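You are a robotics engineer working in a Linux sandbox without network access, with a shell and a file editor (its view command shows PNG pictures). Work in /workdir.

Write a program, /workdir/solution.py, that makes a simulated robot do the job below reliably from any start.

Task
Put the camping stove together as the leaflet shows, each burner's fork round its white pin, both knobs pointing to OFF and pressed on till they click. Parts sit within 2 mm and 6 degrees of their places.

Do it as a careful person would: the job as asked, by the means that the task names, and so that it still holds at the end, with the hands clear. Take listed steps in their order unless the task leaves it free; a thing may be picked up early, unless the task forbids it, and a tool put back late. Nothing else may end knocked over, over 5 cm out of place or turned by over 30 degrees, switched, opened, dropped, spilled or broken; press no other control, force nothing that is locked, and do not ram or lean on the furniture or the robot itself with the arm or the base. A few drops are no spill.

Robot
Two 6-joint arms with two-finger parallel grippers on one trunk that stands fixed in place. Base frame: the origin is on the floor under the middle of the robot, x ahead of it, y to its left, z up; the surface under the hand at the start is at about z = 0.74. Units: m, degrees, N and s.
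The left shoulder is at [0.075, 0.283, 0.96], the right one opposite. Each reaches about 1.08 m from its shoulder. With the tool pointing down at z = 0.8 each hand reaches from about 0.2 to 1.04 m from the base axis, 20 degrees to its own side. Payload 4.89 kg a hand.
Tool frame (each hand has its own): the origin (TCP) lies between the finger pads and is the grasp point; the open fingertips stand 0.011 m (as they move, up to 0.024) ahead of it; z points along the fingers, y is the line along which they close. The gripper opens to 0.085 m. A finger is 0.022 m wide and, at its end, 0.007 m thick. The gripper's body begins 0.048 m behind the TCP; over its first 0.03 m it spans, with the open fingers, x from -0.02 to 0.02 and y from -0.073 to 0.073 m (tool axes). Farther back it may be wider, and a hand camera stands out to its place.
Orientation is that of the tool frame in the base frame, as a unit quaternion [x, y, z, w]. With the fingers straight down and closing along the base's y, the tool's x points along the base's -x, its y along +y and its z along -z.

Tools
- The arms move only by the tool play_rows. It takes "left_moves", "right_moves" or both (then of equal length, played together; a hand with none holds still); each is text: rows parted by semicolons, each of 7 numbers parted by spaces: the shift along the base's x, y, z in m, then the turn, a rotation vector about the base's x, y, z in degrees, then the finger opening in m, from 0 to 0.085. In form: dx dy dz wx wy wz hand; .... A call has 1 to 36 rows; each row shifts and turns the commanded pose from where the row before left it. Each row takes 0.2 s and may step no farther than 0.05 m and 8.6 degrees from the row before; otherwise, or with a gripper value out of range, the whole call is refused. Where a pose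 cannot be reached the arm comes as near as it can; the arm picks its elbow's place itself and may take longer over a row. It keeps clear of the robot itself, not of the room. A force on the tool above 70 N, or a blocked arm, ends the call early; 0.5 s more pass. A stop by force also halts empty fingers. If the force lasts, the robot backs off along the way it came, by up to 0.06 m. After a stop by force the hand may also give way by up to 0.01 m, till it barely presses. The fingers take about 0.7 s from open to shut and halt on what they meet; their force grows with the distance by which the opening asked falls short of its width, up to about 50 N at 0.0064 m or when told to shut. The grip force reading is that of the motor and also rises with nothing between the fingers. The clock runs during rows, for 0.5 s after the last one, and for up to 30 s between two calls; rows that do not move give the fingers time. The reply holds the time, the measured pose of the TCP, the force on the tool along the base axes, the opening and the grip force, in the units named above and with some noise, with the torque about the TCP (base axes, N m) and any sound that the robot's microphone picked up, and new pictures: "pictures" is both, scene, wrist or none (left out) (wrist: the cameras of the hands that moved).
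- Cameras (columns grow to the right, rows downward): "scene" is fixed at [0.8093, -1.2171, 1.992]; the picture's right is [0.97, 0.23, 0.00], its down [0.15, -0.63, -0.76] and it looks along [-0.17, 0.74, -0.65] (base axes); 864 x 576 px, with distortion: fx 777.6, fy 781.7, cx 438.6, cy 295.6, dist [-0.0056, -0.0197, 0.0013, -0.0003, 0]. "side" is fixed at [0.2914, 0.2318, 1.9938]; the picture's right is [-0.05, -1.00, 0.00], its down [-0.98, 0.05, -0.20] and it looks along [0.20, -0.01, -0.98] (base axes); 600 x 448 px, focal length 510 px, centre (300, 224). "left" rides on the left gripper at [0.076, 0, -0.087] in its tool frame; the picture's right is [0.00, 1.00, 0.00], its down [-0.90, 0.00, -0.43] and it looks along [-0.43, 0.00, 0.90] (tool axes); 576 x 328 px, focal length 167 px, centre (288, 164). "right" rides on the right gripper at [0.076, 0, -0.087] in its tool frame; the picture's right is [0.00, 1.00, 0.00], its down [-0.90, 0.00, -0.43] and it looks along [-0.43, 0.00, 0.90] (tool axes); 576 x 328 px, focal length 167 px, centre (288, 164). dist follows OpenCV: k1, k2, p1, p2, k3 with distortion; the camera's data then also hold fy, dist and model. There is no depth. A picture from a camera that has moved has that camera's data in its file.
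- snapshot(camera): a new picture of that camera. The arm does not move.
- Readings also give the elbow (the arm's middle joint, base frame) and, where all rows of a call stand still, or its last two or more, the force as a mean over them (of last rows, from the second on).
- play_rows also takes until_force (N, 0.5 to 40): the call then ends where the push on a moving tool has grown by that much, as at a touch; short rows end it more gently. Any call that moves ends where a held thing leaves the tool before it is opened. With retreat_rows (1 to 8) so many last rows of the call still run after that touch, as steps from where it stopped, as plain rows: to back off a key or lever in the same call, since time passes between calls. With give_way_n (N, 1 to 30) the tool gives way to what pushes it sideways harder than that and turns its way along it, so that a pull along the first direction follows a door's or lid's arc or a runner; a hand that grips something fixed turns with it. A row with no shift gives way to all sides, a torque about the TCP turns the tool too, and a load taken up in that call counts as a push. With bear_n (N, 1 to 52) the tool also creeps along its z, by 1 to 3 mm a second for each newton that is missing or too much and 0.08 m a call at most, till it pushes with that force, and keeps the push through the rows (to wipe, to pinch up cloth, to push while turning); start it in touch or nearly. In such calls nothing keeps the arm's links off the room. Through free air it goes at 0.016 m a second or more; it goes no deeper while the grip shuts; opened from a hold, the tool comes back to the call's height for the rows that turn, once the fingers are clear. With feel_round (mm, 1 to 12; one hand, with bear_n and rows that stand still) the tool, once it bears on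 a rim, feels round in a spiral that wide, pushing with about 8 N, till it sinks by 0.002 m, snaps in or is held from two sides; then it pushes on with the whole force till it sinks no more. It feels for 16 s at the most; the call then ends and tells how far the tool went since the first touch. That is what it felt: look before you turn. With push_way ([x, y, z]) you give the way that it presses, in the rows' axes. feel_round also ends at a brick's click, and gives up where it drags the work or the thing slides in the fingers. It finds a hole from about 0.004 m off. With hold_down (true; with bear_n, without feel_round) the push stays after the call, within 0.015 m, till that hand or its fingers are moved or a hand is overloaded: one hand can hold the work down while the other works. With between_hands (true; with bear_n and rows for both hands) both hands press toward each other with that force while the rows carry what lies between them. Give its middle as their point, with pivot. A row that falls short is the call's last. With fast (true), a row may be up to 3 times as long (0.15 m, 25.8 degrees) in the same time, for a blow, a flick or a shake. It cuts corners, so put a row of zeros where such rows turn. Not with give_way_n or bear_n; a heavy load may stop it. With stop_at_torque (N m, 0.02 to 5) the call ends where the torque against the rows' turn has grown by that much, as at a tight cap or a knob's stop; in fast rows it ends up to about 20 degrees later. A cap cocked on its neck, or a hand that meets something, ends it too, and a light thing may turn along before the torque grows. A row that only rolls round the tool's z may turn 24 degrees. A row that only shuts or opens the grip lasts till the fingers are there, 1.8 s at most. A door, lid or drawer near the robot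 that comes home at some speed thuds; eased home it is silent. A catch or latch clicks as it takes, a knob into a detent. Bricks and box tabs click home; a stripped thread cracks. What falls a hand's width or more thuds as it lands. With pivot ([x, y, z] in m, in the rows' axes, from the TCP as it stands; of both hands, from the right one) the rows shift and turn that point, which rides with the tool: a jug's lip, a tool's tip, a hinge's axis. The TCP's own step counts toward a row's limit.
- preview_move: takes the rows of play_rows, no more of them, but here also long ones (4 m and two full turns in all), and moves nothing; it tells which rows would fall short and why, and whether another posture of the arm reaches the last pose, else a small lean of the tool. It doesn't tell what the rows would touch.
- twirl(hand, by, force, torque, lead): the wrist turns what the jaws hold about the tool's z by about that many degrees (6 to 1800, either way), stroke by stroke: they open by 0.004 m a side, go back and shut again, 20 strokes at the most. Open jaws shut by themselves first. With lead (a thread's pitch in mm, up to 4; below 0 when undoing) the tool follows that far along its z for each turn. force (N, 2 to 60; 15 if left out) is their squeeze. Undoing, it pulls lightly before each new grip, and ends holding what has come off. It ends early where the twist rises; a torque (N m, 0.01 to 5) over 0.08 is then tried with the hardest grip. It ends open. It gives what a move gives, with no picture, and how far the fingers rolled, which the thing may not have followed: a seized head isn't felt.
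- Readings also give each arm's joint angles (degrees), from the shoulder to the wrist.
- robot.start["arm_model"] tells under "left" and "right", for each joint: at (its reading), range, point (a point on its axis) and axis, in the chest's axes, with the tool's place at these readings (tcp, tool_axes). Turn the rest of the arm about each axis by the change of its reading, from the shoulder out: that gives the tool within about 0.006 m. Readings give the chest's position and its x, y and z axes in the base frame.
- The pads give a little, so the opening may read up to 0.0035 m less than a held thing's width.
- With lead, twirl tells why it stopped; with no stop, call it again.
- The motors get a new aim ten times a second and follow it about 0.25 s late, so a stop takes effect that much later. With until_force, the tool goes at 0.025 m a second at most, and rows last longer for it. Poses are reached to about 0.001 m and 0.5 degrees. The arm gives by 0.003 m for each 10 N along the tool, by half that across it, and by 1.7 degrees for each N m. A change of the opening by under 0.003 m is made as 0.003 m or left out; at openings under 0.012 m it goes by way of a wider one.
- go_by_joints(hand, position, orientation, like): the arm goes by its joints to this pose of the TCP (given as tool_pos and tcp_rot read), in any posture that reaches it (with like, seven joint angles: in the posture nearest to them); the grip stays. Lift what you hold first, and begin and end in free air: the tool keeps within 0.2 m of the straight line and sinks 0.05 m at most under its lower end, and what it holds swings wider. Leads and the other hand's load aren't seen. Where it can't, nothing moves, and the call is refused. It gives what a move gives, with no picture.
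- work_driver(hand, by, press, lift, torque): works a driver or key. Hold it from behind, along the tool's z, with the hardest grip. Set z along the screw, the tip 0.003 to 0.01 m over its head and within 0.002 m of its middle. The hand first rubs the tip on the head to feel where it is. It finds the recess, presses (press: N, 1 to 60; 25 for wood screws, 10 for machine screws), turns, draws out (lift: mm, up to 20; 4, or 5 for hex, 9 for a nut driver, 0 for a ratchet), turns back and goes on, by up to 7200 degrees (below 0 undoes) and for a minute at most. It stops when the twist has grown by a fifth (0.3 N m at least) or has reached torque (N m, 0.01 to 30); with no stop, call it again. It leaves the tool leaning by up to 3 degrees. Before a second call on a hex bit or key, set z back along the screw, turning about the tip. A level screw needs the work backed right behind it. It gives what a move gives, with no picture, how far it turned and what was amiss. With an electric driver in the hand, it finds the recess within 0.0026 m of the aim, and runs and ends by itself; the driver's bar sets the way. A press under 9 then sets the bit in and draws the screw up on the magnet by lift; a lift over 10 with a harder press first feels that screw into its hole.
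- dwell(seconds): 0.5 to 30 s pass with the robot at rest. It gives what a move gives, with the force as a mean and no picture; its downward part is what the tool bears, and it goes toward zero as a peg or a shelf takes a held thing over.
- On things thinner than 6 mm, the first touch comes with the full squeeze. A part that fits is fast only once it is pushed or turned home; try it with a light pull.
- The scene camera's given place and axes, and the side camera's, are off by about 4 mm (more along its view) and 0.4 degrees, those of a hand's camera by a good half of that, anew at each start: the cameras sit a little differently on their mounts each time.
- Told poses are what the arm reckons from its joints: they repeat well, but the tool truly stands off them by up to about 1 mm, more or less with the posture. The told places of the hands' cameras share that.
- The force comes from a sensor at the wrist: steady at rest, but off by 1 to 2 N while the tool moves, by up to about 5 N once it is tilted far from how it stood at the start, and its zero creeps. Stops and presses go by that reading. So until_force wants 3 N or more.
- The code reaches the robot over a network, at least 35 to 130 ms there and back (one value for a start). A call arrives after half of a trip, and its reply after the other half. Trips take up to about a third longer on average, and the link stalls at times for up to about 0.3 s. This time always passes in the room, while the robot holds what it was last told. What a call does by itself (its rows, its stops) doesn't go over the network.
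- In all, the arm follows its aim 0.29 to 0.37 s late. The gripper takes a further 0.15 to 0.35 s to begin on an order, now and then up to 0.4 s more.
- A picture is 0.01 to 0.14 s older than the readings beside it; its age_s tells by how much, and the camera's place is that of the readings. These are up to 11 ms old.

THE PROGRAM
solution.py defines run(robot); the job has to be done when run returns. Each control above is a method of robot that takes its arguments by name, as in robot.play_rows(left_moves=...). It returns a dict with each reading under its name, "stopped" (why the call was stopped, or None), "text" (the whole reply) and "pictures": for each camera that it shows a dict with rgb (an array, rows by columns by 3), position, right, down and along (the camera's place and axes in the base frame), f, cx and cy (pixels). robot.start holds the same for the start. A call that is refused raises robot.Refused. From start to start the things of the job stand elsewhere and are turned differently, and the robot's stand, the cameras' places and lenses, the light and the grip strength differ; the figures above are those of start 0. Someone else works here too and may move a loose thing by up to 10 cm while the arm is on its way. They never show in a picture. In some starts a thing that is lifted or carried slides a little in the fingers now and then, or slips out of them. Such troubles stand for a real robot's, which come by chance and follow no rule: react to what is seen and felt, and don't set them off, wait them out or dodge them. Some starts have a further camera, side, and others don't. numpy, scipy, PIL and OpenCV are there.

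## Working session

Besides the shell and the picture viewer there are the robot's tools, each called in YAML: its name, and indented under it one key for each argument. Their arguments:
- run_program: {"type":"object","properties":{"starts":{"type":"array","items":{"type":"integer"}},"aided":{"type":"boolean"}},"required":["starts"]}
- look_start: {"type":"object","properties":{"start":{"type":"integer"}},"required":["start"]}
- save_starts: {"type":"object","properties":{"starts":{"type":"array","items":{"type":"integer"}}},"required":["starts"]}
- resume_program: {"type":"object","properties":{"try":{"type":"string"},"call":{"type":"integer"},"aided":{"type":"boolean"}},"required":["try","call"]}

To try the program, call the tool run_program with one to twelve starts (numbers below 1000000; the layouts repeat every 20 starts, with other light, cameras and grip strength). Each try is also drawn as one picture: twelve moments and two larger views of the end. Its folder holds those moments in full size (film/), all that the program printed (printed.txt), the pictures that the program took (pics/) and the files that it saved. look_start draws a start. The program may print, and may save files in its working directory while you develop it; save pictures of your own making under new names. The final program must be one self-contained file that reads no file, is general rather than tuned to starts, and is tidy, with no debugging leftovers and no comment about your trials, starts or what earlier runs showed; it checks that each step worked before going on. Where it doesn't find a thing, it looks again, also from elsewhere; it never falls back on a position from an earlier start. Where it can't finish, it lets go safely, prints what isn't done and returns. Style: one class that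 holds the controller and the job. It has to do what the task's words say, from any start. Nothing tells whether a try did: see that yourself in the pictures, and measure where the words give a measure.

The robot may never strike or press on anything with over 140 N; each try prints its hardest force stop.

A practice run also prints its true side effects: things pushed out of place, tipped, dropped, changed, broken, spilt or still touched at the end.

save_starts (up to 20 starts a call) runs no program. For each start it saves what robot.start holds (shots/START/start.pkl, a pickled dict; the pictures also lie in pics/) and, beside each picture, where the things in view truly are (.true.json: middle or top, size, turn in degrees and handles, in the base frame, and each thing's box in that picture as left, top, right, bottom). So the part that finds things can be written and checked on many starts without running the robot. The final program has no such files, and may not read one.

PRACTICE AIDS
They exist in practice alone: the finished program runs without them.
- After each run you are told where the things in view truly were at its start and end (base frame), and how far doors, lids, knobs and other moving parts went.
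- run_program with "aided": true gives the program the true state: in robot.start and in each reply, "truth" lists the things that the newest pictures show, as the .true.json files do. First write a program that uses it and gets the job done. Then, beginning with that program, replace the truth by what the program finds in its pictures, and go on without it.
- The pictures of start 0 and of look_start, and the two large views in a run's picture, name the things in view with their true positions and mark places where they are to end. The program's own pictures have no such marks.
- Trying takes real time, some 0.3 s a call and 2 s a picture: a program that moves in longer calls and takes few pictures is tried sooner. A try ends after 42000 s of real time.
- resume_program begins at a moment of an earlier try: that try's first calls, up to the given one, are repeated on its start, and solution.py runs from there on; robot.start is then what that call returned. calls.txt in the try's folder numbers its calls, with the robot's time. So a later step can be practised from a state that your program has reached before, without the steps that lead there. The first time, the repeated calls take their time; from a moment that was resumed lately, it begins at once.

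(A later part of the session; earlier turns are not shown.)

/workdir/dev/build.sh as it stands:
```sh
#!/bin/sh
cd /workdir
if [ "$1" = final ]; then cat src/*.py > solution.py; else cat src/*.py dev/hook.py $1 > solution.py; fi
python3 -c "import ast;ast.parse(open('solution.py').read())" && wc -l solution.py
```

run_program:
  starts: [92,75,79,63,66,81,60,84]

```text
start 92: the program ran to its end; ended at 1047 s after 325 calls; force stops 0; side effects: none; picture: runs/027_start92/film.png
truly, at the start (base frame, m): large drip ring middle [0.325, -0.324, 0.747], turned -68.0 degrees; large burner base middle [0.33, 0.377, 0.751], turned 131.0 degrees; large flame ring middle [0.266, -0.072, 0.746], turned 112.0 degrees; large burner top middle [0.267, 0.166, 0.747], turned -49.0 degrees; pan support middle [0.629, 0.469, 0.766], turned 119.0 degrees; small drip ring middle [0.332, 0.565, 0.747], turned 143.0 degrees; small burner base middle [0.351, -0.152, 0.751], turned 163.0 degrees; small flame ring middle [0.303, 0.272, 0.746], turned 100.0 degrees; small burner top middle [0.247, 0.051, 0.747], turned 85.0 degrees; pan support middle [0.59, -0.288, 0.766], turned 13.0 degrees; gas knob middle [0.43, 0.371, 0.753], turned 174.0 degrees; gas knob middle [0.312, -0.43, 0.753], turned 92.0 degrees; camping stove middle [0.477, 0.1, 0.791], turned -90.0 degrees; leaflet middle [0.758, 0.12, 0.873], turned -93.0 degrees
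truly, at the end (base frame, m): large drip ring middle [0.49, 0.2, 0.817], turned -98.0 degrees; large burner base middle [0.483, 0.2, 0.829], turned -90.0 degrees; large flame ring middle [0.489, 0.2, 0.841], turned 112.0 degrees; large burner top middle [0.49, 0.2, 0.849], turned 78.0 degrees; pan support middle [0.49, 0.199, 0.836], turned 0.0 degrees; small drip ring middle [0.49, -0.001, 0.817], turned 157.0 degrees; small burner base middle [0.484, 0.001, 0.829], turned -90.0 degrees; small flame ring middle [0.489, 0.001, 0.841], turned 114.0 degrees; small burner top middle [0.489, 0.0, 0.849], turned 105.0 degrees; pan support middle [0.491, 0.001, 0.836], turned 0.0 degrees; gas knob middle [0.388, 0.145, 0.825], turned -90.0 degrees; gas knob middle [0.388, 0.055, 0.825], turned -90.0 degrees
The stove is assembled.

start 75: the program ran to its end; ended at 1503 s after 439 calls; force stops 0; side effects: none; picture: runs/027_start75/film.png
truly, at the start (base frame, m): large drip ring middle [0.357, -0.327, 0.747], turned -91.0 degrees; large burner base middle [0.36, 0.411, 0.751], turned 168.0 degrees; large flame ring middle [0.309, 0.058, 0.746], turned -154.0 degrees; large burner top middle [0.266, 0.229, 0.747], turned -75.0 degrees; pan support middle [0.566, 0.472, 0.766], turned -4.0 degrees; small drip ring middle [0.31, 0.6, 0.747], turned -58.0 degrees; small burner base middle [0.279, -0.039, 0.751], turned -113.0 degrees; small flame ring middle [0.265, 0.359, 0.746], turned -95.0 degrees; small burner top middle [0.272, 0.148, 0.747], turned 77.0 degrees; pan support middle [0.545, -0.195, 0.766], turned 124.0 degrees; gas knob middle [0.442, 0.679, 0.753], turned -119.0 degrees; gas knob middle [0.588, -0.395, 0.753],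 turned -121.0 degrees; leaflet middle [0.777, 0.096, 0.873], turned -95.0 degrees; camping stove middle [0.477, 0.15, 0.791], turned -90.0 degrees
truly, at the end (base frame, m): large drip ring middle [0.489, 0.25, 0.817], turned -96.0 degrees; large burner base middle [0.484, 0.25, 0.829], turned -89.0 degrees; large flame ring middle [0.489, 0.25, 0.841], turned -154.0 degrees; large burner top middle [0.49, 0.25, 0.849], turned 131.0 degrees; pan support middle [0.489, 0.25, 0.836], turned 0.0 degrees; small drip ring middle [0.49, 0.051, 0.817], turned -49.0 degrees; small burner base middle [0.484, 0.05, 0.829], turned -90.0 degrees; small flame ring middle [0.49, 0.05, 0.841], turned -80.0 degrees; small burner top middle [0.49, 0.051, 0.849], turned -17.0 degrees; pan support middle [0.489, 0.05, 0.836], turned 90.0 degrees; gas knob middle [0.388, 0.195, 0.825], turned -90.0 degrees; gas knob middle [0.388, 0.105, 0.825], turned -90.0 degrees
The stove is assembled.

start 79: the program ran to its end; ended at 1186 s after 372 calls; force stops 0; side effects: none; picture: runs/027_start79/film.png
truly, at the start (base frame, m): large drip ring middle [0.368, -0.198, 0.747], turned 92.0 degrees; large burner base middle [0.291, 0.46, 0.751], turned -74.0 degrees; large flame ring middle [0.301, 0.11, 0.746], turned 86.0 degrees; large burner top middle [0.288, 0.207, 0.747], turned -106.0 degrees; pan support middle [0.617, 0.542, 0.766], turned 178.0 degrees; small drip ring middle [0.35, 0.636, 0.747], turned 133.0 degrees; small burner base middle [0.258, -0.086, 0.751], turned 5.0 degrees; small flame ring middle [0.274, 0.356, 0.746], turned 62.0 degrees; small burner top middle [0.286, -0.006, 0.747], turned 150.0 degrees; pan support middle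 [0.571, -0.197, 0.766], turned 104.0 degrees; gas knob middle [0.435, 0.425, 0.753], turned -26.0 degrees; gas knob middle [0.601, -0.342, 0.753], turned -59.0 degrees; camping stove middle [0.477, 0.15, 0.791], turned -90.0 degrees; leaflet middle [0.749, 0.165, 0.873], turned -99.0 degrees
truly, at the end (base frame, m): large drip ring middle [0.49, 0.251, 0.817], turned 48.0 degrees; large burner base middle [0.483, 0.25, 0.829], turned -90.0 degrees; large flame ring middle [0.489, 0.251, 0.841], turned 86.0 degrees; large burner top middle [0.49, 0.25, 0.849], turned 101.0 degrees; pan support middle [0.489, 0.25, 0.836], turned 91.0 degrees; small drip ring middle [0.489, 0.051, 0.817], turned 134.0 degrees; small burner base middle [0.484, 0.05, 0.829], turned -90.0 degrees; small flame ring middle [0.489, 0.05, 0.841], turned 77.0 degrees; small burner top middle [0.49, 0.051, 0.849], turned 129.0 degrees; pan support middle [0.489, 0.051, 0.836], turned 90.0 degrees; gas knob middle [0.388, 0.195, 0.825], turned -90.0 degrees; gas knob middle [0.388, 0.105, 0.825], turned -90.0 degrees
The stove is assembled.

start 63: the program ran to its end; ended at 1087 s after 345 calls; force stops 0; side effects: none; picture: runs/027_start63/film.png
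truly, at the start (base frame, m): large drip ring middle [0.433, -0.236, 0.747], turned 142.0 degrees; large burner base middle [0.332, 0.397, 0.751], turned -87.0 degrees; large flame ring middle [0.312, 0.009, 0.746], turned -4.0 degrees; large burner top middle [0.311, 0.21, 0.747], turned -91.0 degrees; pan support middle [0.565, 0.512, 0.766], turned -110.0 degrees; small drip ring middle [0.337, 0.498, 0.747], turned 179.0 degrees; small burner base middle [0.289, -0.14, 0.751], turned -18.0 degrees; small flame ring middle [0.304, 0.299, 0.746], turned 49.0 degrees; small burner top middle [0.336, 0.093, 0.747], turned 28.0 degrees; pan support middle [0.642, -0.165, 0.766], turned 165.0 degrees; gas knob middle [0.371, 0.594, 0.753], turned -177.0 degrees; gas knob middle [0.356, -0.066, 0.753], turned -130.0 degrees; leaflet middle [0.769, 0.184, 0.873], turned -89.0 degrees; camping stove middle [0.527, 0.15, 0.791], turned -90.0 degrees
truly, at the end (base frame, m): large drip ring middle [0.54, 0.251, 0.817], turned 142.0 degrees; large burner base middle [0.534, 0.25, 0.829], turned -90.0 degrees; large flame ring middle [0.539, 0.25, 0.841], turned -4.0 degrees; large burner top middle [0.54, 0.25, 0.849], turned -6.0 degrees; pan support middle [0.54, 0.25, 0.836], turned 180.0 degrees; small drip ring middle [0.541, 0.051, 0.817], turned -180.0 degrees; small burner base middle [0.534, 0.049, 0.829], turned -90.0 degrees; small flame ring middle [0.54, 0.05, 0.841], turned 64.0 degrees; small burner top middle [0.54, 0.05, 0.849], turned 8.0 degrees; pan support middle [0.54, 0.05, 0.836], turned 180.0 degrees; gas knob middle [0.438, 0.105, 0.825], turned -90.0 degrees; gas knob middle [0.438, 0.195, 0.825], turned -90.0 degrees
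The stove is assembled.

start 66: the program ran to its end; ended at 1275 s after 396 calls; force stops 0; side effects: none; picture: runs/027_start66/film.png
truly, at the start (base frame, m): large drip ring middle [0.332, -0.28, 0.747], turned -64.0 degrees; large burner base middle [0.33, 0.441, 0.751], turned -172.0 degrees; large flame ring middle [0.414, -0.105, 0.746], turned -158.0 degrees; large burner top middle [0.361, 0.189, 0.747], turned -179.0 degrees; pan support middle [0.573, 0.479, 0.766], turned -47.0 degrees; small drip ring middle [0.391, 0.619, 0.747], turned -11.0 degrees; small burner base middle [0.462, -0.23, 0.751], turned 81.0 degrees; small flame ring middle [0.307, 0.266, 0.746], turned -5.0 degrees; small burner top middle [0.36, 0.066, 0.747], turned -127.0 degrees; pan support middle [0.637, -0.168, 0.766], turned -137.0 degrees; gas knob middle [0.593, 0.638, 0.753], turned 33.0 degrees; gas knob middle [0.452, -0.376, 0.753], turned 115.0 degrees; camping stove middle [0.527, 0.15, 0.791], turned -90.0 degrees; leaflet middle [0.836, 0.165, 0.873], turned -92.0 degrees
truly, at the end (base frame, m): large drip ring middle [0.54, 0.251, 0.817], turned -34.0 degrees; large burner base middle [0.534, 0.25, 0.829], turned -90.0 degrees; large flame ring middle [0.54, 0.25, 0.841], turned 157.0 degrees; large burner top middle [0.54, 0.251, 0.849], turned 177.0 degrees; pan support middle [0.54, 0.25, 0.836], turned -90.0 degrees; small drip ring middle [0.539, 0.051, 0.817], turned -12.0 degrees; small burner base middle [0.534, 0.05, 0.829], turned -90.0 degrees; small flame ring middle [0.539, 0.05, 0.841], turned 10.0 degrees; small burner top middle [0.539, 0.051, 0.849], turned 33.0 degrees; pan support middle [0.54, 0.049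, 0.836], turned 90.0 degrees; gas knob middle [0.438, 0.195, 0.825], turned -90.0 degrees; gas knob middle [0.438, 0.105, 0.825], turned -90.0 degrees
The stove is assembled.

start 81: the program ran to its end; ended at 1201 s after 378 calls; force stops 0; side effects: none; picture: runs/027_start81/film.png
truly, at the start (base frame, m): large drip ring middle [0.381, -0.306, 0.747], turned -91.0 degrees; large burner base middle [0.303, 0.324, 0.751], turned 153.0 degrees; large flame ring middle [0.311, 0.068, 0.746], turned 111.0 degrees; large burner top middle [0.342, -0.045, 0.747], turned 15.0 degrees; pan support middle [0.586, 0.533, 0.766], turned -64.0 degrees; small drip ring middle [0.388, 0.546, 0.747], turned -43.0 degrees; small burner base middle [0.46, -0.407, 0.751], turned -82.0 degrees; small flame ring middle [0.355, 0.17, 0.746], turned -57.0 degrees; small burner top middle [0.317, -0.162, 0.747], turned 129.0 degrees; pan support middle [0.536, -0.198, 0.766], turned 2.0 degrees; gas knob middle [0.476, 0.355, 0.753], turned 167.0 degrees; gas knob middle [0.667, -0.329, 0.753], turned -110.0 degrees; camping stove middle [0.527, 0.1, 0.791], turned -90.0 degrees; leaflet middle [0.78, 0.149, 0.873], turned -94.0 degrees
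truly, at the end (base frame, m): large drip ring middle [0.54, 0.2, 0.817], turned -78.0 degrees; large burner base middle [0.534, 0.2, 0.829], turned -90.0 degrees; large flame ring middle [0.539, 0.2, 0.841], turned 110.0 degrees; large burner top middle [0.54, 0.201, 0.849], turned 17.0 degrees; pan support middle [0.541, 0.2, 0.836], turned 0.0 degrees; small drip ring middle [0.54, 0.001, 0.817], turned -28.0 degrees; small burner base middle [0.533, 0.0, 0.829], turned -90.0 degrees; small flame ring middle [0.539, 0.0, 0.841], turned -57.0 degrees; small burner top middle [0.539, 0.0, 0.849], turned 106.0 degrees; pan support middle [0.54, 0.001, 0.836], turned 0.0 degrees; gas knob middle [0.438, 0.145, 0.825], turned -90.0 degrees; gas knob middle [0.438, 0.055, 0.825], turned -90.0 degrees
The stove is assembled.

start 60: the program ran to its end; ended at 1063 s after 350 calls; force stops 0; side effects: none; picture: runs/027_start60/film.png
truly, at the start (base frame, m): large drip ring middle [0.494, -0.203, 0.747], turned 104.0 degrees; large burner base middle [0.687, 0.677, 0.751], turned -92.0 degrees; large flame ring middle [0.438, 0.05, 0.746], turned -90.0 degrees; large burner top middle [0.45, 0.473, 0.747], turned -117.0 degrees; pan support middle [0.781, 0.521, 0.766], turned -162.0 degrees; small drip ring middle [0.459, 0.724, 0.747], turned 121.0 degrees; small burner base middle [0.402, -0.033, 0.751], turned -137.0 degrees; small flame ring middle [0.42, 0.319, 0.746], turned -46.0 degrees; small burner top middle [0.443, 0.136, 0.747], turned -173.0 degrees; pan support middle [0.845, -0.143, 0.766], turned -97.0 degrees; gas knob middle [0.629, 0.479, 0.753], turned -55.0 degrees; gas knob middle [0.511, -0.071, 0.753],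 turned -109.0 degrees; camping stove middle [0.627, 0.2, 0.791], turned -90.0 degrees; leaflet middle [0.908, 0.188, 0.873], turned -86.0 degrees
truly, at the end (base frame, m): large drip ring middle [0.64, 0.301, 0.817], turned 105.0 degrees; large burner base middle [0.634, 0.3, 0.829], turned -90.0 degrees; large flame ring middle [0.64, 0.3, 0.841], turned -90.0 degrees; large burner top middle [0.64, 0.3, 0.849], turned 164.0 degrees; pan support middle [0.64, 0.3, 0.836], turned 90.0 degrees; small drip ring middle [0.639, 0.099, 0.817], turned 119.0 degrees; small burner base middle [0.634, 0.1, 0.829], turned -90.0 degrees; small flame ring middle [0.64, 0.099, 0.841], turned -45.0 degrees; small burner top middle [0.64, 0.1, 0.849], turned -163.0 degrees; pan support middle [0.64, 0.099, 0.836], turned -90.0 degrees; gas knob middle [0.538, 0.245, 0.825], turned -89.0 degrees; gas knob middle [0.538, 0.155, 0.825], turned -90.0 degrees
The stove is assembled.

start 84: the program ran to its end; ended at 1214 s after 363 calls; force stops 0; side effects: none; picture: runs/027_start84/film.png
truly, at the start (base frame, m): large drip ring middle [0.445, -0.274, 0.747], turned 76.0 degrees; large burner base middle [0.394, 0.419, 0.751], turned 63.0 degrees; large flame ring middle [0.525, -0.149, 0.746], turned -84.0 degrees; large burner top middle [0.371, 0.171, 0.747], turned -88.0 degrees; pan support middle [0.572, 0.437, 0.766], turned -65.0 degrees; small drip ring middle [0.387, 0.552, 0.747], turned -72.0 degrees; small burner base middle [0.381, -0.14, 0.751], turned 145.0 degrees; small flame ring middle [0.377, 0.25, 0.746], turned -9.0 degrees; small burner top middle [0.382, 0.044, 0.747], turned -174.0 degrees; pan support middle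 [0.655, -0.219, 0.766], turned -79.0 degrees; gas knob middle [0.727, 0.613, 0.753], turned 33.0 degrees; gas knob middle [0.541, -0.385, 0.753], turned 97.0 degrees; camping stove middle [0.577, 0.1, 0.791], turned -90.0 degrees; leaflet middle [0.853, 0.095, 0.873], turned -91.0 degrees
truly, at the end (base frame, m): large drip ring middle [0.59, 0.2, 0.817], turned 76.0 degrees; large burner base middle [0.584, 0.2, 0.829], turned -90.0 degrees; large flame ring middle [0.59, 0.2, 0.841], turned -9.0 degrees; large burner top middle [0.589, 0.2, 0.849], turned 178.0 degrees; pan support middle [0.59, 0.199, 0.836], turned 0.0 degrees; small drip ring middle [0.589, 0.0, 0.817], turned -57.0 degrees; small burner base middle [0.584, 0.0, 0.829], turned -90.0 degrees; small flame ring middle [0.589, -0.001, 0.841], turned -54.0 degrees; small burner top middle [0.59, -0.001, 0.849], turned -157.0 degrees; pan support middle [0.59, 0.0, 0.836], turned -90.0 degrees; gas knob middle [0.488, 0.145, 0.825], turned -90.0 degrees; gas knob middle [0.488, 0.055, 0.825], turned -90.0 degrees
The stove is assembled.
```

```bash
cd /workdir; for s in 92 75 79 63 66 81 60 84; do echo "#### $s $(tail -1 runs/027_start$s/trace.txt)"; grep -E "== flipped|FOUND|plan.*rest [1-9]|STOP|SHORT|cannot|grip.*False|down.*False|LIFT" runs/027_start$s/trace.txt | grep -vE "SHORT.*\((3[78]|4[23])[0-9.]+ [0-9.-]+ 85" | sed 's/; the commanded pose is now the measured one//; s/burner //; s/  rel.*//; s/ rel.*//; s/ v[0-9]*//' | cut -c1-130; done
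```

```text
#### 92 [] calls 325 pictures 125 time 1047.3 real 1083 cpu 188
  down #46 False 4.2 [1.1, 0.2, 0.4]
  plan #116 left cost 17.6 take (268.0 152.4 757.7 y-90.0 t60.0) put (378.3 452.6 778.0 y-89.8 t54.0) w58 rest 114
  FOUND #130 large top (379.2 462.9 754.5 y-134.0 t178.1) score 0.83
  plan #131 left cost 39.8 take (379.3 463.0 757.2 y-2.4 t1.9) put (254.2 182.7 758.3 y0.2 t0.0) w58 rest 180
== flipped large top
  FOUND #153 large top (255.3 183.0 754.8 y116.4 t178.5) score 0.80
  plan #154 left cost 27.5 take (255.4 173.5 761.4 y-90.8 t59.1) put (438.9 535.6 772.1 y-59.8 t51.6) w58 rest 68
  FOUND #172 large top (431.7 540.7 740.1 y137.5 t0.0) score 0.96 stands
  FOUND #206 small top (279.3 39.8 740.0 y52.2 t0.0) score 0.96 stands
  cannot flip a top lies where it cannot be taken
== flipped small top
   #258 STOP stopped in row 10 (left hand): the held thing left the tool
  FOUND #268 gas knob (424.0 335.9 740.0 y-82.7 t0.0) score 0.59 stands
#### 75 [] calls 439 pictures 167 time 1502.6 real 1597 cpu 379
   #28 STOP stopped in row 21 (left hand): the held thing left the tool
  FOUND #36 large drip ring (475.8 193.0 819.8 y-85.1 t11.1) score 0.57
  FOUND #55 large drip ring (322.3 -192.2 738.2 y0.0 t0.0) score 0.63 stands
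   #83 STOP stopped in row 10 (left hand): the held thing left the tool
  FOUND #94 small drip ring (489.2 41.0 811.0 y137.6 t2.7) score 0.50
  FOUND #114 small drip ring (320.4 -189.2 738.4 y0.0 t0.0) score 0.63 stands
  plan #192 left cost 14.4 take (269.7 216.0 756.7 y-75.0 t60.0) put (370.1 581.0 776.9 y-59.7 t54.0) w58 rest 114
  FOUND #206 large top (364.6 589.9 753.9 y-144.6 t178.6) score 0.78
  plan #207 left cost 39.5 take (364.6 590.0 756.6 y5.0 t1.4) put (274.2 122.5 757.2 y-89.7 t0.0) w58 rest 180
  down #219 False 12.2 [0.5, -0.9, 0.2]
== flipped large top
  FOUND #230 large top (274.3 106.6 760.8 y-125.8 t164.2) score 0.66
  plan #232 right cost 38.9 take (274.4 105.9 763.5 y-58.9 t15.8) put (320.7 -150.7 757.2 y0.3 t0.0) w58 rest 180
  FOUND #250 large top (321.0 -151.1 752.9 y-167.2 t179.2) score 0.82
  plan #251 right cost 20.1 take (330.5 -153.2 759.2 y-12.2 t60.7) put (380.8 -168.7 770.9 y90.3 t51.6) w58 rest 68
  FOUND #271 large top (381.6 -173.7 739.1 y-0.0 t0.0) score 0.97 stands
  plan #288 left cost 11.5 take (271.5 131.9 757.8 y-90.0 t60.0) put (280.5 -55.2 771.8 y-89.8 t54.0) w46 rest 114
  FOUND #304 small top (280.7 -54.0 752.9 y-94.8 t178.3) score 0.79
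  plan #305 left cost 38.1 take (280.8 -53.9 758.0 y-2.4 t1.7) put (255.0 89.9 758.5 y0.2 t0.0) w46 rest 180
   #316 STOP stopped in row 1 (left hand): the held thing left the tool
  LIFT failed #316 gap 34.0
== flipped small top
  FOUND #325 small top (280.4 -54.8 753.0 y-37.1 t177.6) score 0.77
  plan #327 right cost 20.1 take (283.2 -66.0 760.9 y-78.5 t58.9) put (280.0 109.5 765.8 y90.2 t51.6) w46 rest 68
  FOUND #349 small top (278.8 97.7 739.1 y-32.4 t0.0) score 0.95 stands
#### 79 [] calls 372 pictures 136 time 1186.4 real 1357 cpu 262
  FOUND #127 large top (278.9 210.1 739.4 y137.5 t0.0) score 0.91 stands
  plan #128 left cost 16.0 take (279.5 196.0 757.0 y-87.5 t60.0) put (270.8 581.4 777.2 y-59.8 t54.0) w58 rest 114
  FOUND #144 large top (265.1 591.8 755.0 y-39.1 t178.7) score 0.83
  plan #145 left cost 51.4 take (272.8 596.7 761.5 y32.6 t1.3) put (315.8 80.8 760.6 y0.2 t0.0) w58 rest 180
== flipped large top
  FOUND #166 large top (307.0 81.0 754.7 y-119.1 t177.8) score 0.81
  plan #167 right cost 38.1 take (307.1 80.9 757.5 y2.7 t2.2) put (379.5 -149.7 757.5 y0.2 t0.0) w58 rest 180
  FOUND #185 large top (380.8 -148.7 753.8 y-177.7 t178.5) score 0.84
  plan #186 right cost 20.2 take (387.4 -155.8 760.1 y-48.1 t61.0) put (379.4 -128.0 771.3 y90.2 t51.6) w58 rest 68
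  FOUND #207 large top (384.5 -137.4 739.3 y-169.9 t0.0) score 0.95 stands
  plan #226 right cost 29.8 take (285.4 10.5 758.1 y90.0 t60.0) put (388.0 -216.8 772.6 y-119.8 t54.0) w46 rest 114
   SHORT #234 right (391.6 -211.1 847.1 y-119.4 t54.4) (389.8 -213.5 846.7 y-119.6 t54.4) []
  FOUND #242 small top (387.7 -208.8 753.8 y15.8 t179.3) score 0.84
  plan #243 right cost 38.7 take (387.7 -208.9 758.9 y-0.0 t0.7) put (254.4 80.4 759.3 y0.2 t0.0) w46 rest 180
== flipped small top
  FOUND #265 small top (255.1 80.7 754.7 y-128.6 t178.0) score 0.83
  plan #266 right cost 19.8 take (257.9 69.3 762.2 y-78.5 t60.6) put (380.3 -170.1 766.7 y90.2 t51.6) w46 rest 68
  FOUND #287 small top (379.0 -176.5 739.3 y137.5 t0.0) score 0.95 stands
#### 63 [] calls 345 pictures 128 time 1087.2 real 1229 cpu 234
  plan #109 left cost 9.6 take (314.6 223.5 757.0 y75.0 t60.0) put (423.8 581.1 776.9 y-60.0 t54.0) w58 rest 114
  FOUND #125 large top (418.9 589.5 754.3 y-172.6 t179.1) score 0.79
  plan #126 left cost 38.6 take (418.9 589.5 757.0 y-2.5 t0.9) put (325.4 232.9 757.2 y0.0 t0.0) w58 rest 180
== flipped large top
  FOUND #144 large top (325.4 233.1 754.0 y-98.6 t179.8) score 0.84
  plan #152 left cost 30.3 take (325.9 243.8 756.5 y87.6 t60.1) put (422.8 542.7 773.5 y-60.0 t51.6) w58 rest 68
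  FOUND #170 large top (413.8 556.2 739.5 y-0.0 t0.0) score 0.95 stands
  plan #188 left cost 16.5 take (337.1 109.2 758.1 y90.0 t60.0) put (363.4 -177.1 772.7 y-60.0 t54.0) w46 rest 114
  FOUND #204 small top (359.1 -171.2 753.7 y-168.5 t177.8) score 0.82
  plan #206 left cost 40.0 take (359.2 -171.0 758.8 y32.2 t2.2) put (358.6 298.7 759.4 y0.0 t0.0) w46 rest 180
== flipped small top
  FOUND #224 small top (358.9 298.5 754.1 y-20.8 t178.4) score 0.82
  plan #225 left cost 38.9 take (358.7 298.4 759.2 y4.8 t1.6) put (430.9 -190.2 759.4 y0.0 t0.0) w46 rest 180
  FOUND #244 small top (431.8 -190.5 753.8 y-156.6 t177.4) score 0.82
  plan #245 right cost 19.9 take (440.0 -199.2 760.9 y-48.1 t62.3) put (490.8 -207.6 766.7 y60.0 t51.6) w46 rest 68
  FOUND #263 small top (481.1 -212.3 739.3 y0.0 t0.0) score 0.96 stands
#### 66 [] calls 396 pictures 143 time 1274.7 real 1387 cpu 268
  FOUND #131 large top (329.1 -71.2 738.9 y-170.1 t0.0) score 0.94 stands
  plan #133 right cost 7.6 take (335.1 -83.9 756.6 y-65.1 t60.0) put (486.2 -150.8 776.5 y0.0 t54.0) w58 rest 114
  FOUND #147 large top (474.5 -148.3 753.5 y62.7 t178.5) score 0.80
  plan #149 left cost 38.2 take (474.6 -148.3 756.3 y-0.1 t1.5) put (324.3 175.8 756.8 y0.0 t0.0) w58 rest 180
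== flipped large top
  FOUND #168 large top (324.0 175.0 754.1 y151.2 t179.8) score 0.82
  plan #169 left cost 34.0 take (324.0 165.4 760.6 y-90.1 t59.8) put (360.2 -215.0 770.6 y-60.0 t51.6) w58 rest 68
  FOUND #190 large top (359.6 -208.9 739.0 y-85.0 t0.0) score 0.96 stands
  FOUND #223 small top (330.5 8.7 739.0 y137.4 t0.0) score 0.91 stands
  plan #225 left cost 9.1 take (329.8 24.9 757.9 y92.4 t60.0) put (363.8 -218.2 772.1 y-59.8 t54.0) w46 rest 114
  FOUND #243 small top (357.9 -214.2 753.6 y-132.4 t179.1) score 0.81
  plan #244 right cost 41.2 take (357.9 -214.1 758.8 y-5.1 t0.9) put (357.9 182.9 758.8 y0.2 t0.0) w46 rest 180
== flipped small top
  FOUND #263 small top (357.7 183.2 754.3 y-132.3 t179.4) score 0.83
  plan #264 left cost 38.5 take (357.8 183.3 759.4 y0.0 t0.6) put (368.6 528.7 758.8 y0.2 t0.0) w46 rest 180
  FOUND #282 small top (368.8 528.0 754.3 y-93.3 t178.0) score 0.83
  plan #283 left cost 16.9 take (380.2 534.0 757.5 y28.0 t61.9) put (359.9 583.3 768.7 y-59.8 t51.6) w46 rest 68
  FOUND #301 small top (352.3 595.4 739.1 y137.5 t0.0) score 0.93 stands
#### 81 [] calls 378 pictures 136 time 1200.5 real 1298 cpu 279
  FOUND #122 large top (328.0 -39.9 739.0 y-0.0 t0.0) score 0.94 stands
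  plan #127 left cost 8.8 take (328.0 -25.8 756.6 y90.0 t60.0) put (361.4 532.0 776.5 y-59.9 t54.0) w58 rest 114
  FOUND #142 large top (356.5 540.7 754.3 y127.9 t178.8) score 0.82
  plan #143 left cost 39.1 take (356.6 540.8 757.1 y-0.1 t1.2) put (303.5 211.5 756.8 y0.1 t0.0) w58 rest 180
== flipped large top
  FOUND #165 large top (303.9 212.1 754.3 y-156.8 t178.5) score 0.82
  plan #173 right cost 19.3 take (306.1 202.7 760.7 y-78.3 t60.1) put (490.2 -335.1 770.6 y60.1 t51.6) w58 rest 68
  FOUND #193 large top (486.1 -345.6 739.0 y-170.0 t0.0) score 0.95 stands
  plan #209 right cost 7.5 take (330.6 -169.8 757.7 y-30.0 t60.0) put (560.6 -332.2 771.9 y59.9 t54.0) w46 rest 114
   #216 STOP stopped in row 29 (right hand): the held thing left the tool
  FOUND #223 small top (543.1 -338.9 753.6 y37.2 t179.5) score 0.84
  plan #225 left cost 44.2 take (543.2 -338.9 758.7 y-5.0 t0.5) put (356.9 237.9 758.6 y-0.1 t0.0) w46 rest 180
== flipped small top
  FOUND #245 small top (358.9 236.9 754.7 y-133.6 t177.0) score 0.81
  plan #246 left cost 38.6 take (359.2 236.9 759.8 y-2.3 t3.0) put (369.3 521.1 758.6 y-0.1 t0.0) w46 rest 180
  FOUND #266 small top (369.8 521.5 754.4 y-60.8 t178.8) score 0.84
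  plan #267 left cost 16.8 take (376.8 532.4 757.8 y58.0 t61.1) put (360.8 535.7 768.4 y-60.1 t51.6) w46 rest 68
  FOUND #287 small top (351.4 547.0 738.9 y137.4 t0.0) score 0.93 stands
#### 60 [] calls 350 pictures 145 time 1062.7 real 1248 cpu 244
  plan #103 left cost 7.1 take (463.1 476.1 757.6 y15.0 t60.0) put (588.0 625.9 776.8 y-30.0 t54.0) w58 rest 114
  FOUND #117 large top (578.9 629.9 754.5 y-71.5 t179.5) score 0.81
  plan #118 left cost 38.1 take (578.9 629.9 757.3 y5.0 t0.5) put (404.6 188.4 757.1 y-30.0 t0.0) w58 rest 180
   #128 STOP stopped in row 8 (left hand): the held thing left the tool
== flipped large top
  FOUND #135 large top (532.7 519.2 754.5 y-66.2 t179.1) score 0.83
  plan #136 left cost 16.1 take (538.5 528.3 756.8 y57.6 t60.9) put (586.3 626.9 773.4 y-30.0 t51.6) w58 rest 68
  FOUND #154 large top (577.6 629.4 739.9 y52.6 t0.0) score 0.96 stands
  plan #169 left cost 9.0 take (438.4 151.2 758.7 y105.0 t60.0) put (463.6 -207.6 773.2 y-59.8 t54.0) w46 rest 114
  FOUND #185 small top (459.9 -208.3 754.0 y-115.7 t176.9) score 0.82
  plan #186 right cost 38.2 take (460.2 -208.3 759.1 y-2.3 t3.1) put (458.0 205.7 759.9 y0.2 t0.0) w46 rest 180
== flipped small top
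  FOUND #205 small top (457.9 205.0 754.6 y-120.6 t178.7) score 0.82
  plan #206 left cost 23.3 take (452.9 215.7 762.0 y114.9 t61.3) put (511.2 629.5 767.3 y-29.8 t51.6) w46 rest 68
   #216 STOP stopped in row 30 (left hand): the held thing left the tool
  FOUND #223 small top (461.5 536.5 739.9 y-170.1 t0.0) score 0.95 stands
  grip #271 False gap 22.4
  FOUND #289 gas knob (595.7 538.5 739.8 y116.8 t0.0) score 0.74 stands
   #297 STOP stopped in row 8 (left hand): the held thing left the tool
  FOUND #305 gas knob (609.2 498.0 739.8 y97.3 t0.0) score 0.73 stands
   SHORT #324 left (537.0 245.0 852.4 y0.6 t0.4) (537.0 245.0 865.1 y0.6 t0.3) []
   SHORT #341 left (538.3 155.1 851.9 y0.3 t0.2) (538.3 155.1 864.9 y0.3 t0.4) []
#### 84 [] calls 363 pictures 138 time 1214.3 real 1294 cpu 237
  plan #107 left cost 9.0 take (371.4 184.6 756.4 y90.0 t60.0) put (413.7 -189.6 775.9 y-59.8 t54.0) w58 rest 114
  FOUND #122 large top (406.6 -177.6 753.3 y-101.4 t178.6) score 0.83
  plan #123 right cost 38.2 take (406.7 -177.6 756.0 y2.6 t1.4) put (354.2 112.3 756.2 y-29.8 t0.0) w58 rest 180
== flipped large top
  FOUND #143 large top (354.0 113.3 753.8 y-53.8 t178.2) score 0.75
  plan #144 right cost 19.1 take (354.6 103.8 760.3 y-88.4 t59.5) put (369.9 142.9 770.0 y60.2 t51.6) w58 rest 68
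  FOUND #163 large top (364.6 136.1 738.8 y52.4 t0.0) score 0.92 stands
  plan #179 right cost 8.6 take (382.6 28.0 757.6 y-90.0 t60.0) put (372.2 185.1 771.7 y60.4 t54.0) w46 rest 114
   SHORT #188 right (372.1 180.0 828.2 y60.3 t54.2) (370.4 182.0 825.8 y60.2 t54.1) []
  FOUND #197 small top (371.9 178.5 753.5 y49.3 t179.2) score 0.70
  plan #198 left cost 38.2 take (371.9 178.6 758.6 y-2.5 t0.8) put (374.9 158.2 758.4 y0.4 t0.0) w46 rest 180
== flipped small top
  FOUND #216 small top (376.1 157.8 753.3 y-117.9 t178.2) score 0.79
  plan #217 left cost 19.6 take (376.8 169.4 760.9 y88.7 t60.1) put (371.5 -104.3 765.8 y-59.6 t51.6) w46 rest 68
  FOUND #239 small top (365.2 -94.5 738.8 y-84.8 t0.0) score 0.94 stands
   SHORT #301 left (488.0 145.1 851.1 y0.2 t0.7) (488.1 145.1 863.4 y0.2 t0.6) []
   #315 STOP stopped in row 10 (right hand): the held thing left the tool
  FOUND #323 gas knob (581.3 -289.1 738.7 y-146.3 t0.0) score 0.73 stands
   SHORT #349 right (492.9 54.9 852.4 y0.2 t9.9) (493.0 54.9 873.7 y0.3 t10.1) []
```

```bash
cd /workdir; ls runs | tail -3; rm -rf dev/src_v8; cp -r src dev/src_v8; cat dev/inject1.py; grep -c "REFUSED\|blocked" runs/027*/trace.txt; diff -r dev/src_v7 src | grep -c '^[<>]'; df -h /workdir | tail -1
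```

```text
027_start81
027_start84
027_start92

# practice only: opens the fingers on the way to the seat at a few steps, to exercise the recovery
import random as _random
_place = StoveAssembly.place
def _place_dropping(job, shape, plan, held):
    if not hasattr(job, '_rng'):
        job._rng = _random.Random(int(1e4 * sum(job.robot.start['left_tool_pos'])))
        job._drops = set(job._rng.sample([n for n, _, _ in STEPS], 3))
    if job._part not in job._drops:
        return _place(job, shape, plan, held)
    job._drops.remove(job._part)
    hand = plan.hand
    way = job.route(hand, shift(0, 0, 0.008 + HOVER[shape.kind] * MM) @ job.stove @ plan.seat @ inverse(held), load=carry(held, shape.hull))
    poses = path(job.base[hand], [job.tool(hand), *way], 0.04)
    k = job._rng.randint(len(poses) // 3, len(poses) - 2)
    poses = poses + poses[-1:] * 4
    rows = rows_of(poses[:k + 1], 0) + rows_of(poses[k:k + 5], plan.grasp.opening + 0.01)
    for first in range(0, len(rows), 36):
        job.reading = job.robot.play_rows(**{hand + '_moves': ';'.join(rows[first:first + 36])}, pictures='none')
    job.move(hand, opening=plan.grasp.opening + 0.01, wait=3)
    print('  DROP', _n(job), _NAME[id(shape)], 'row', k, 'of', len(poses) - 5, _p(poses[k] @ POINT_DOWN))
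    return False
StoveAssembly.place = _place_dropping
runs/027_start60/trace.txt:0
runs/027_start63/trace.txt:0
runs/027_start66/trace.txt:0
runs/027_start75/trace.txt:0
runs/027_start79/trace.txt:0
runs/027_start81/trace.txt:0
runs/027_start84/trace.txt:0
runs/027_start92/trace.txt:0
79
/dev/vda        252G  8.9G   73G  11% /
```

```bash
cd /workdir; sh dev/build.sh dev/inject1.py
```

```text
1735 solution.py
```

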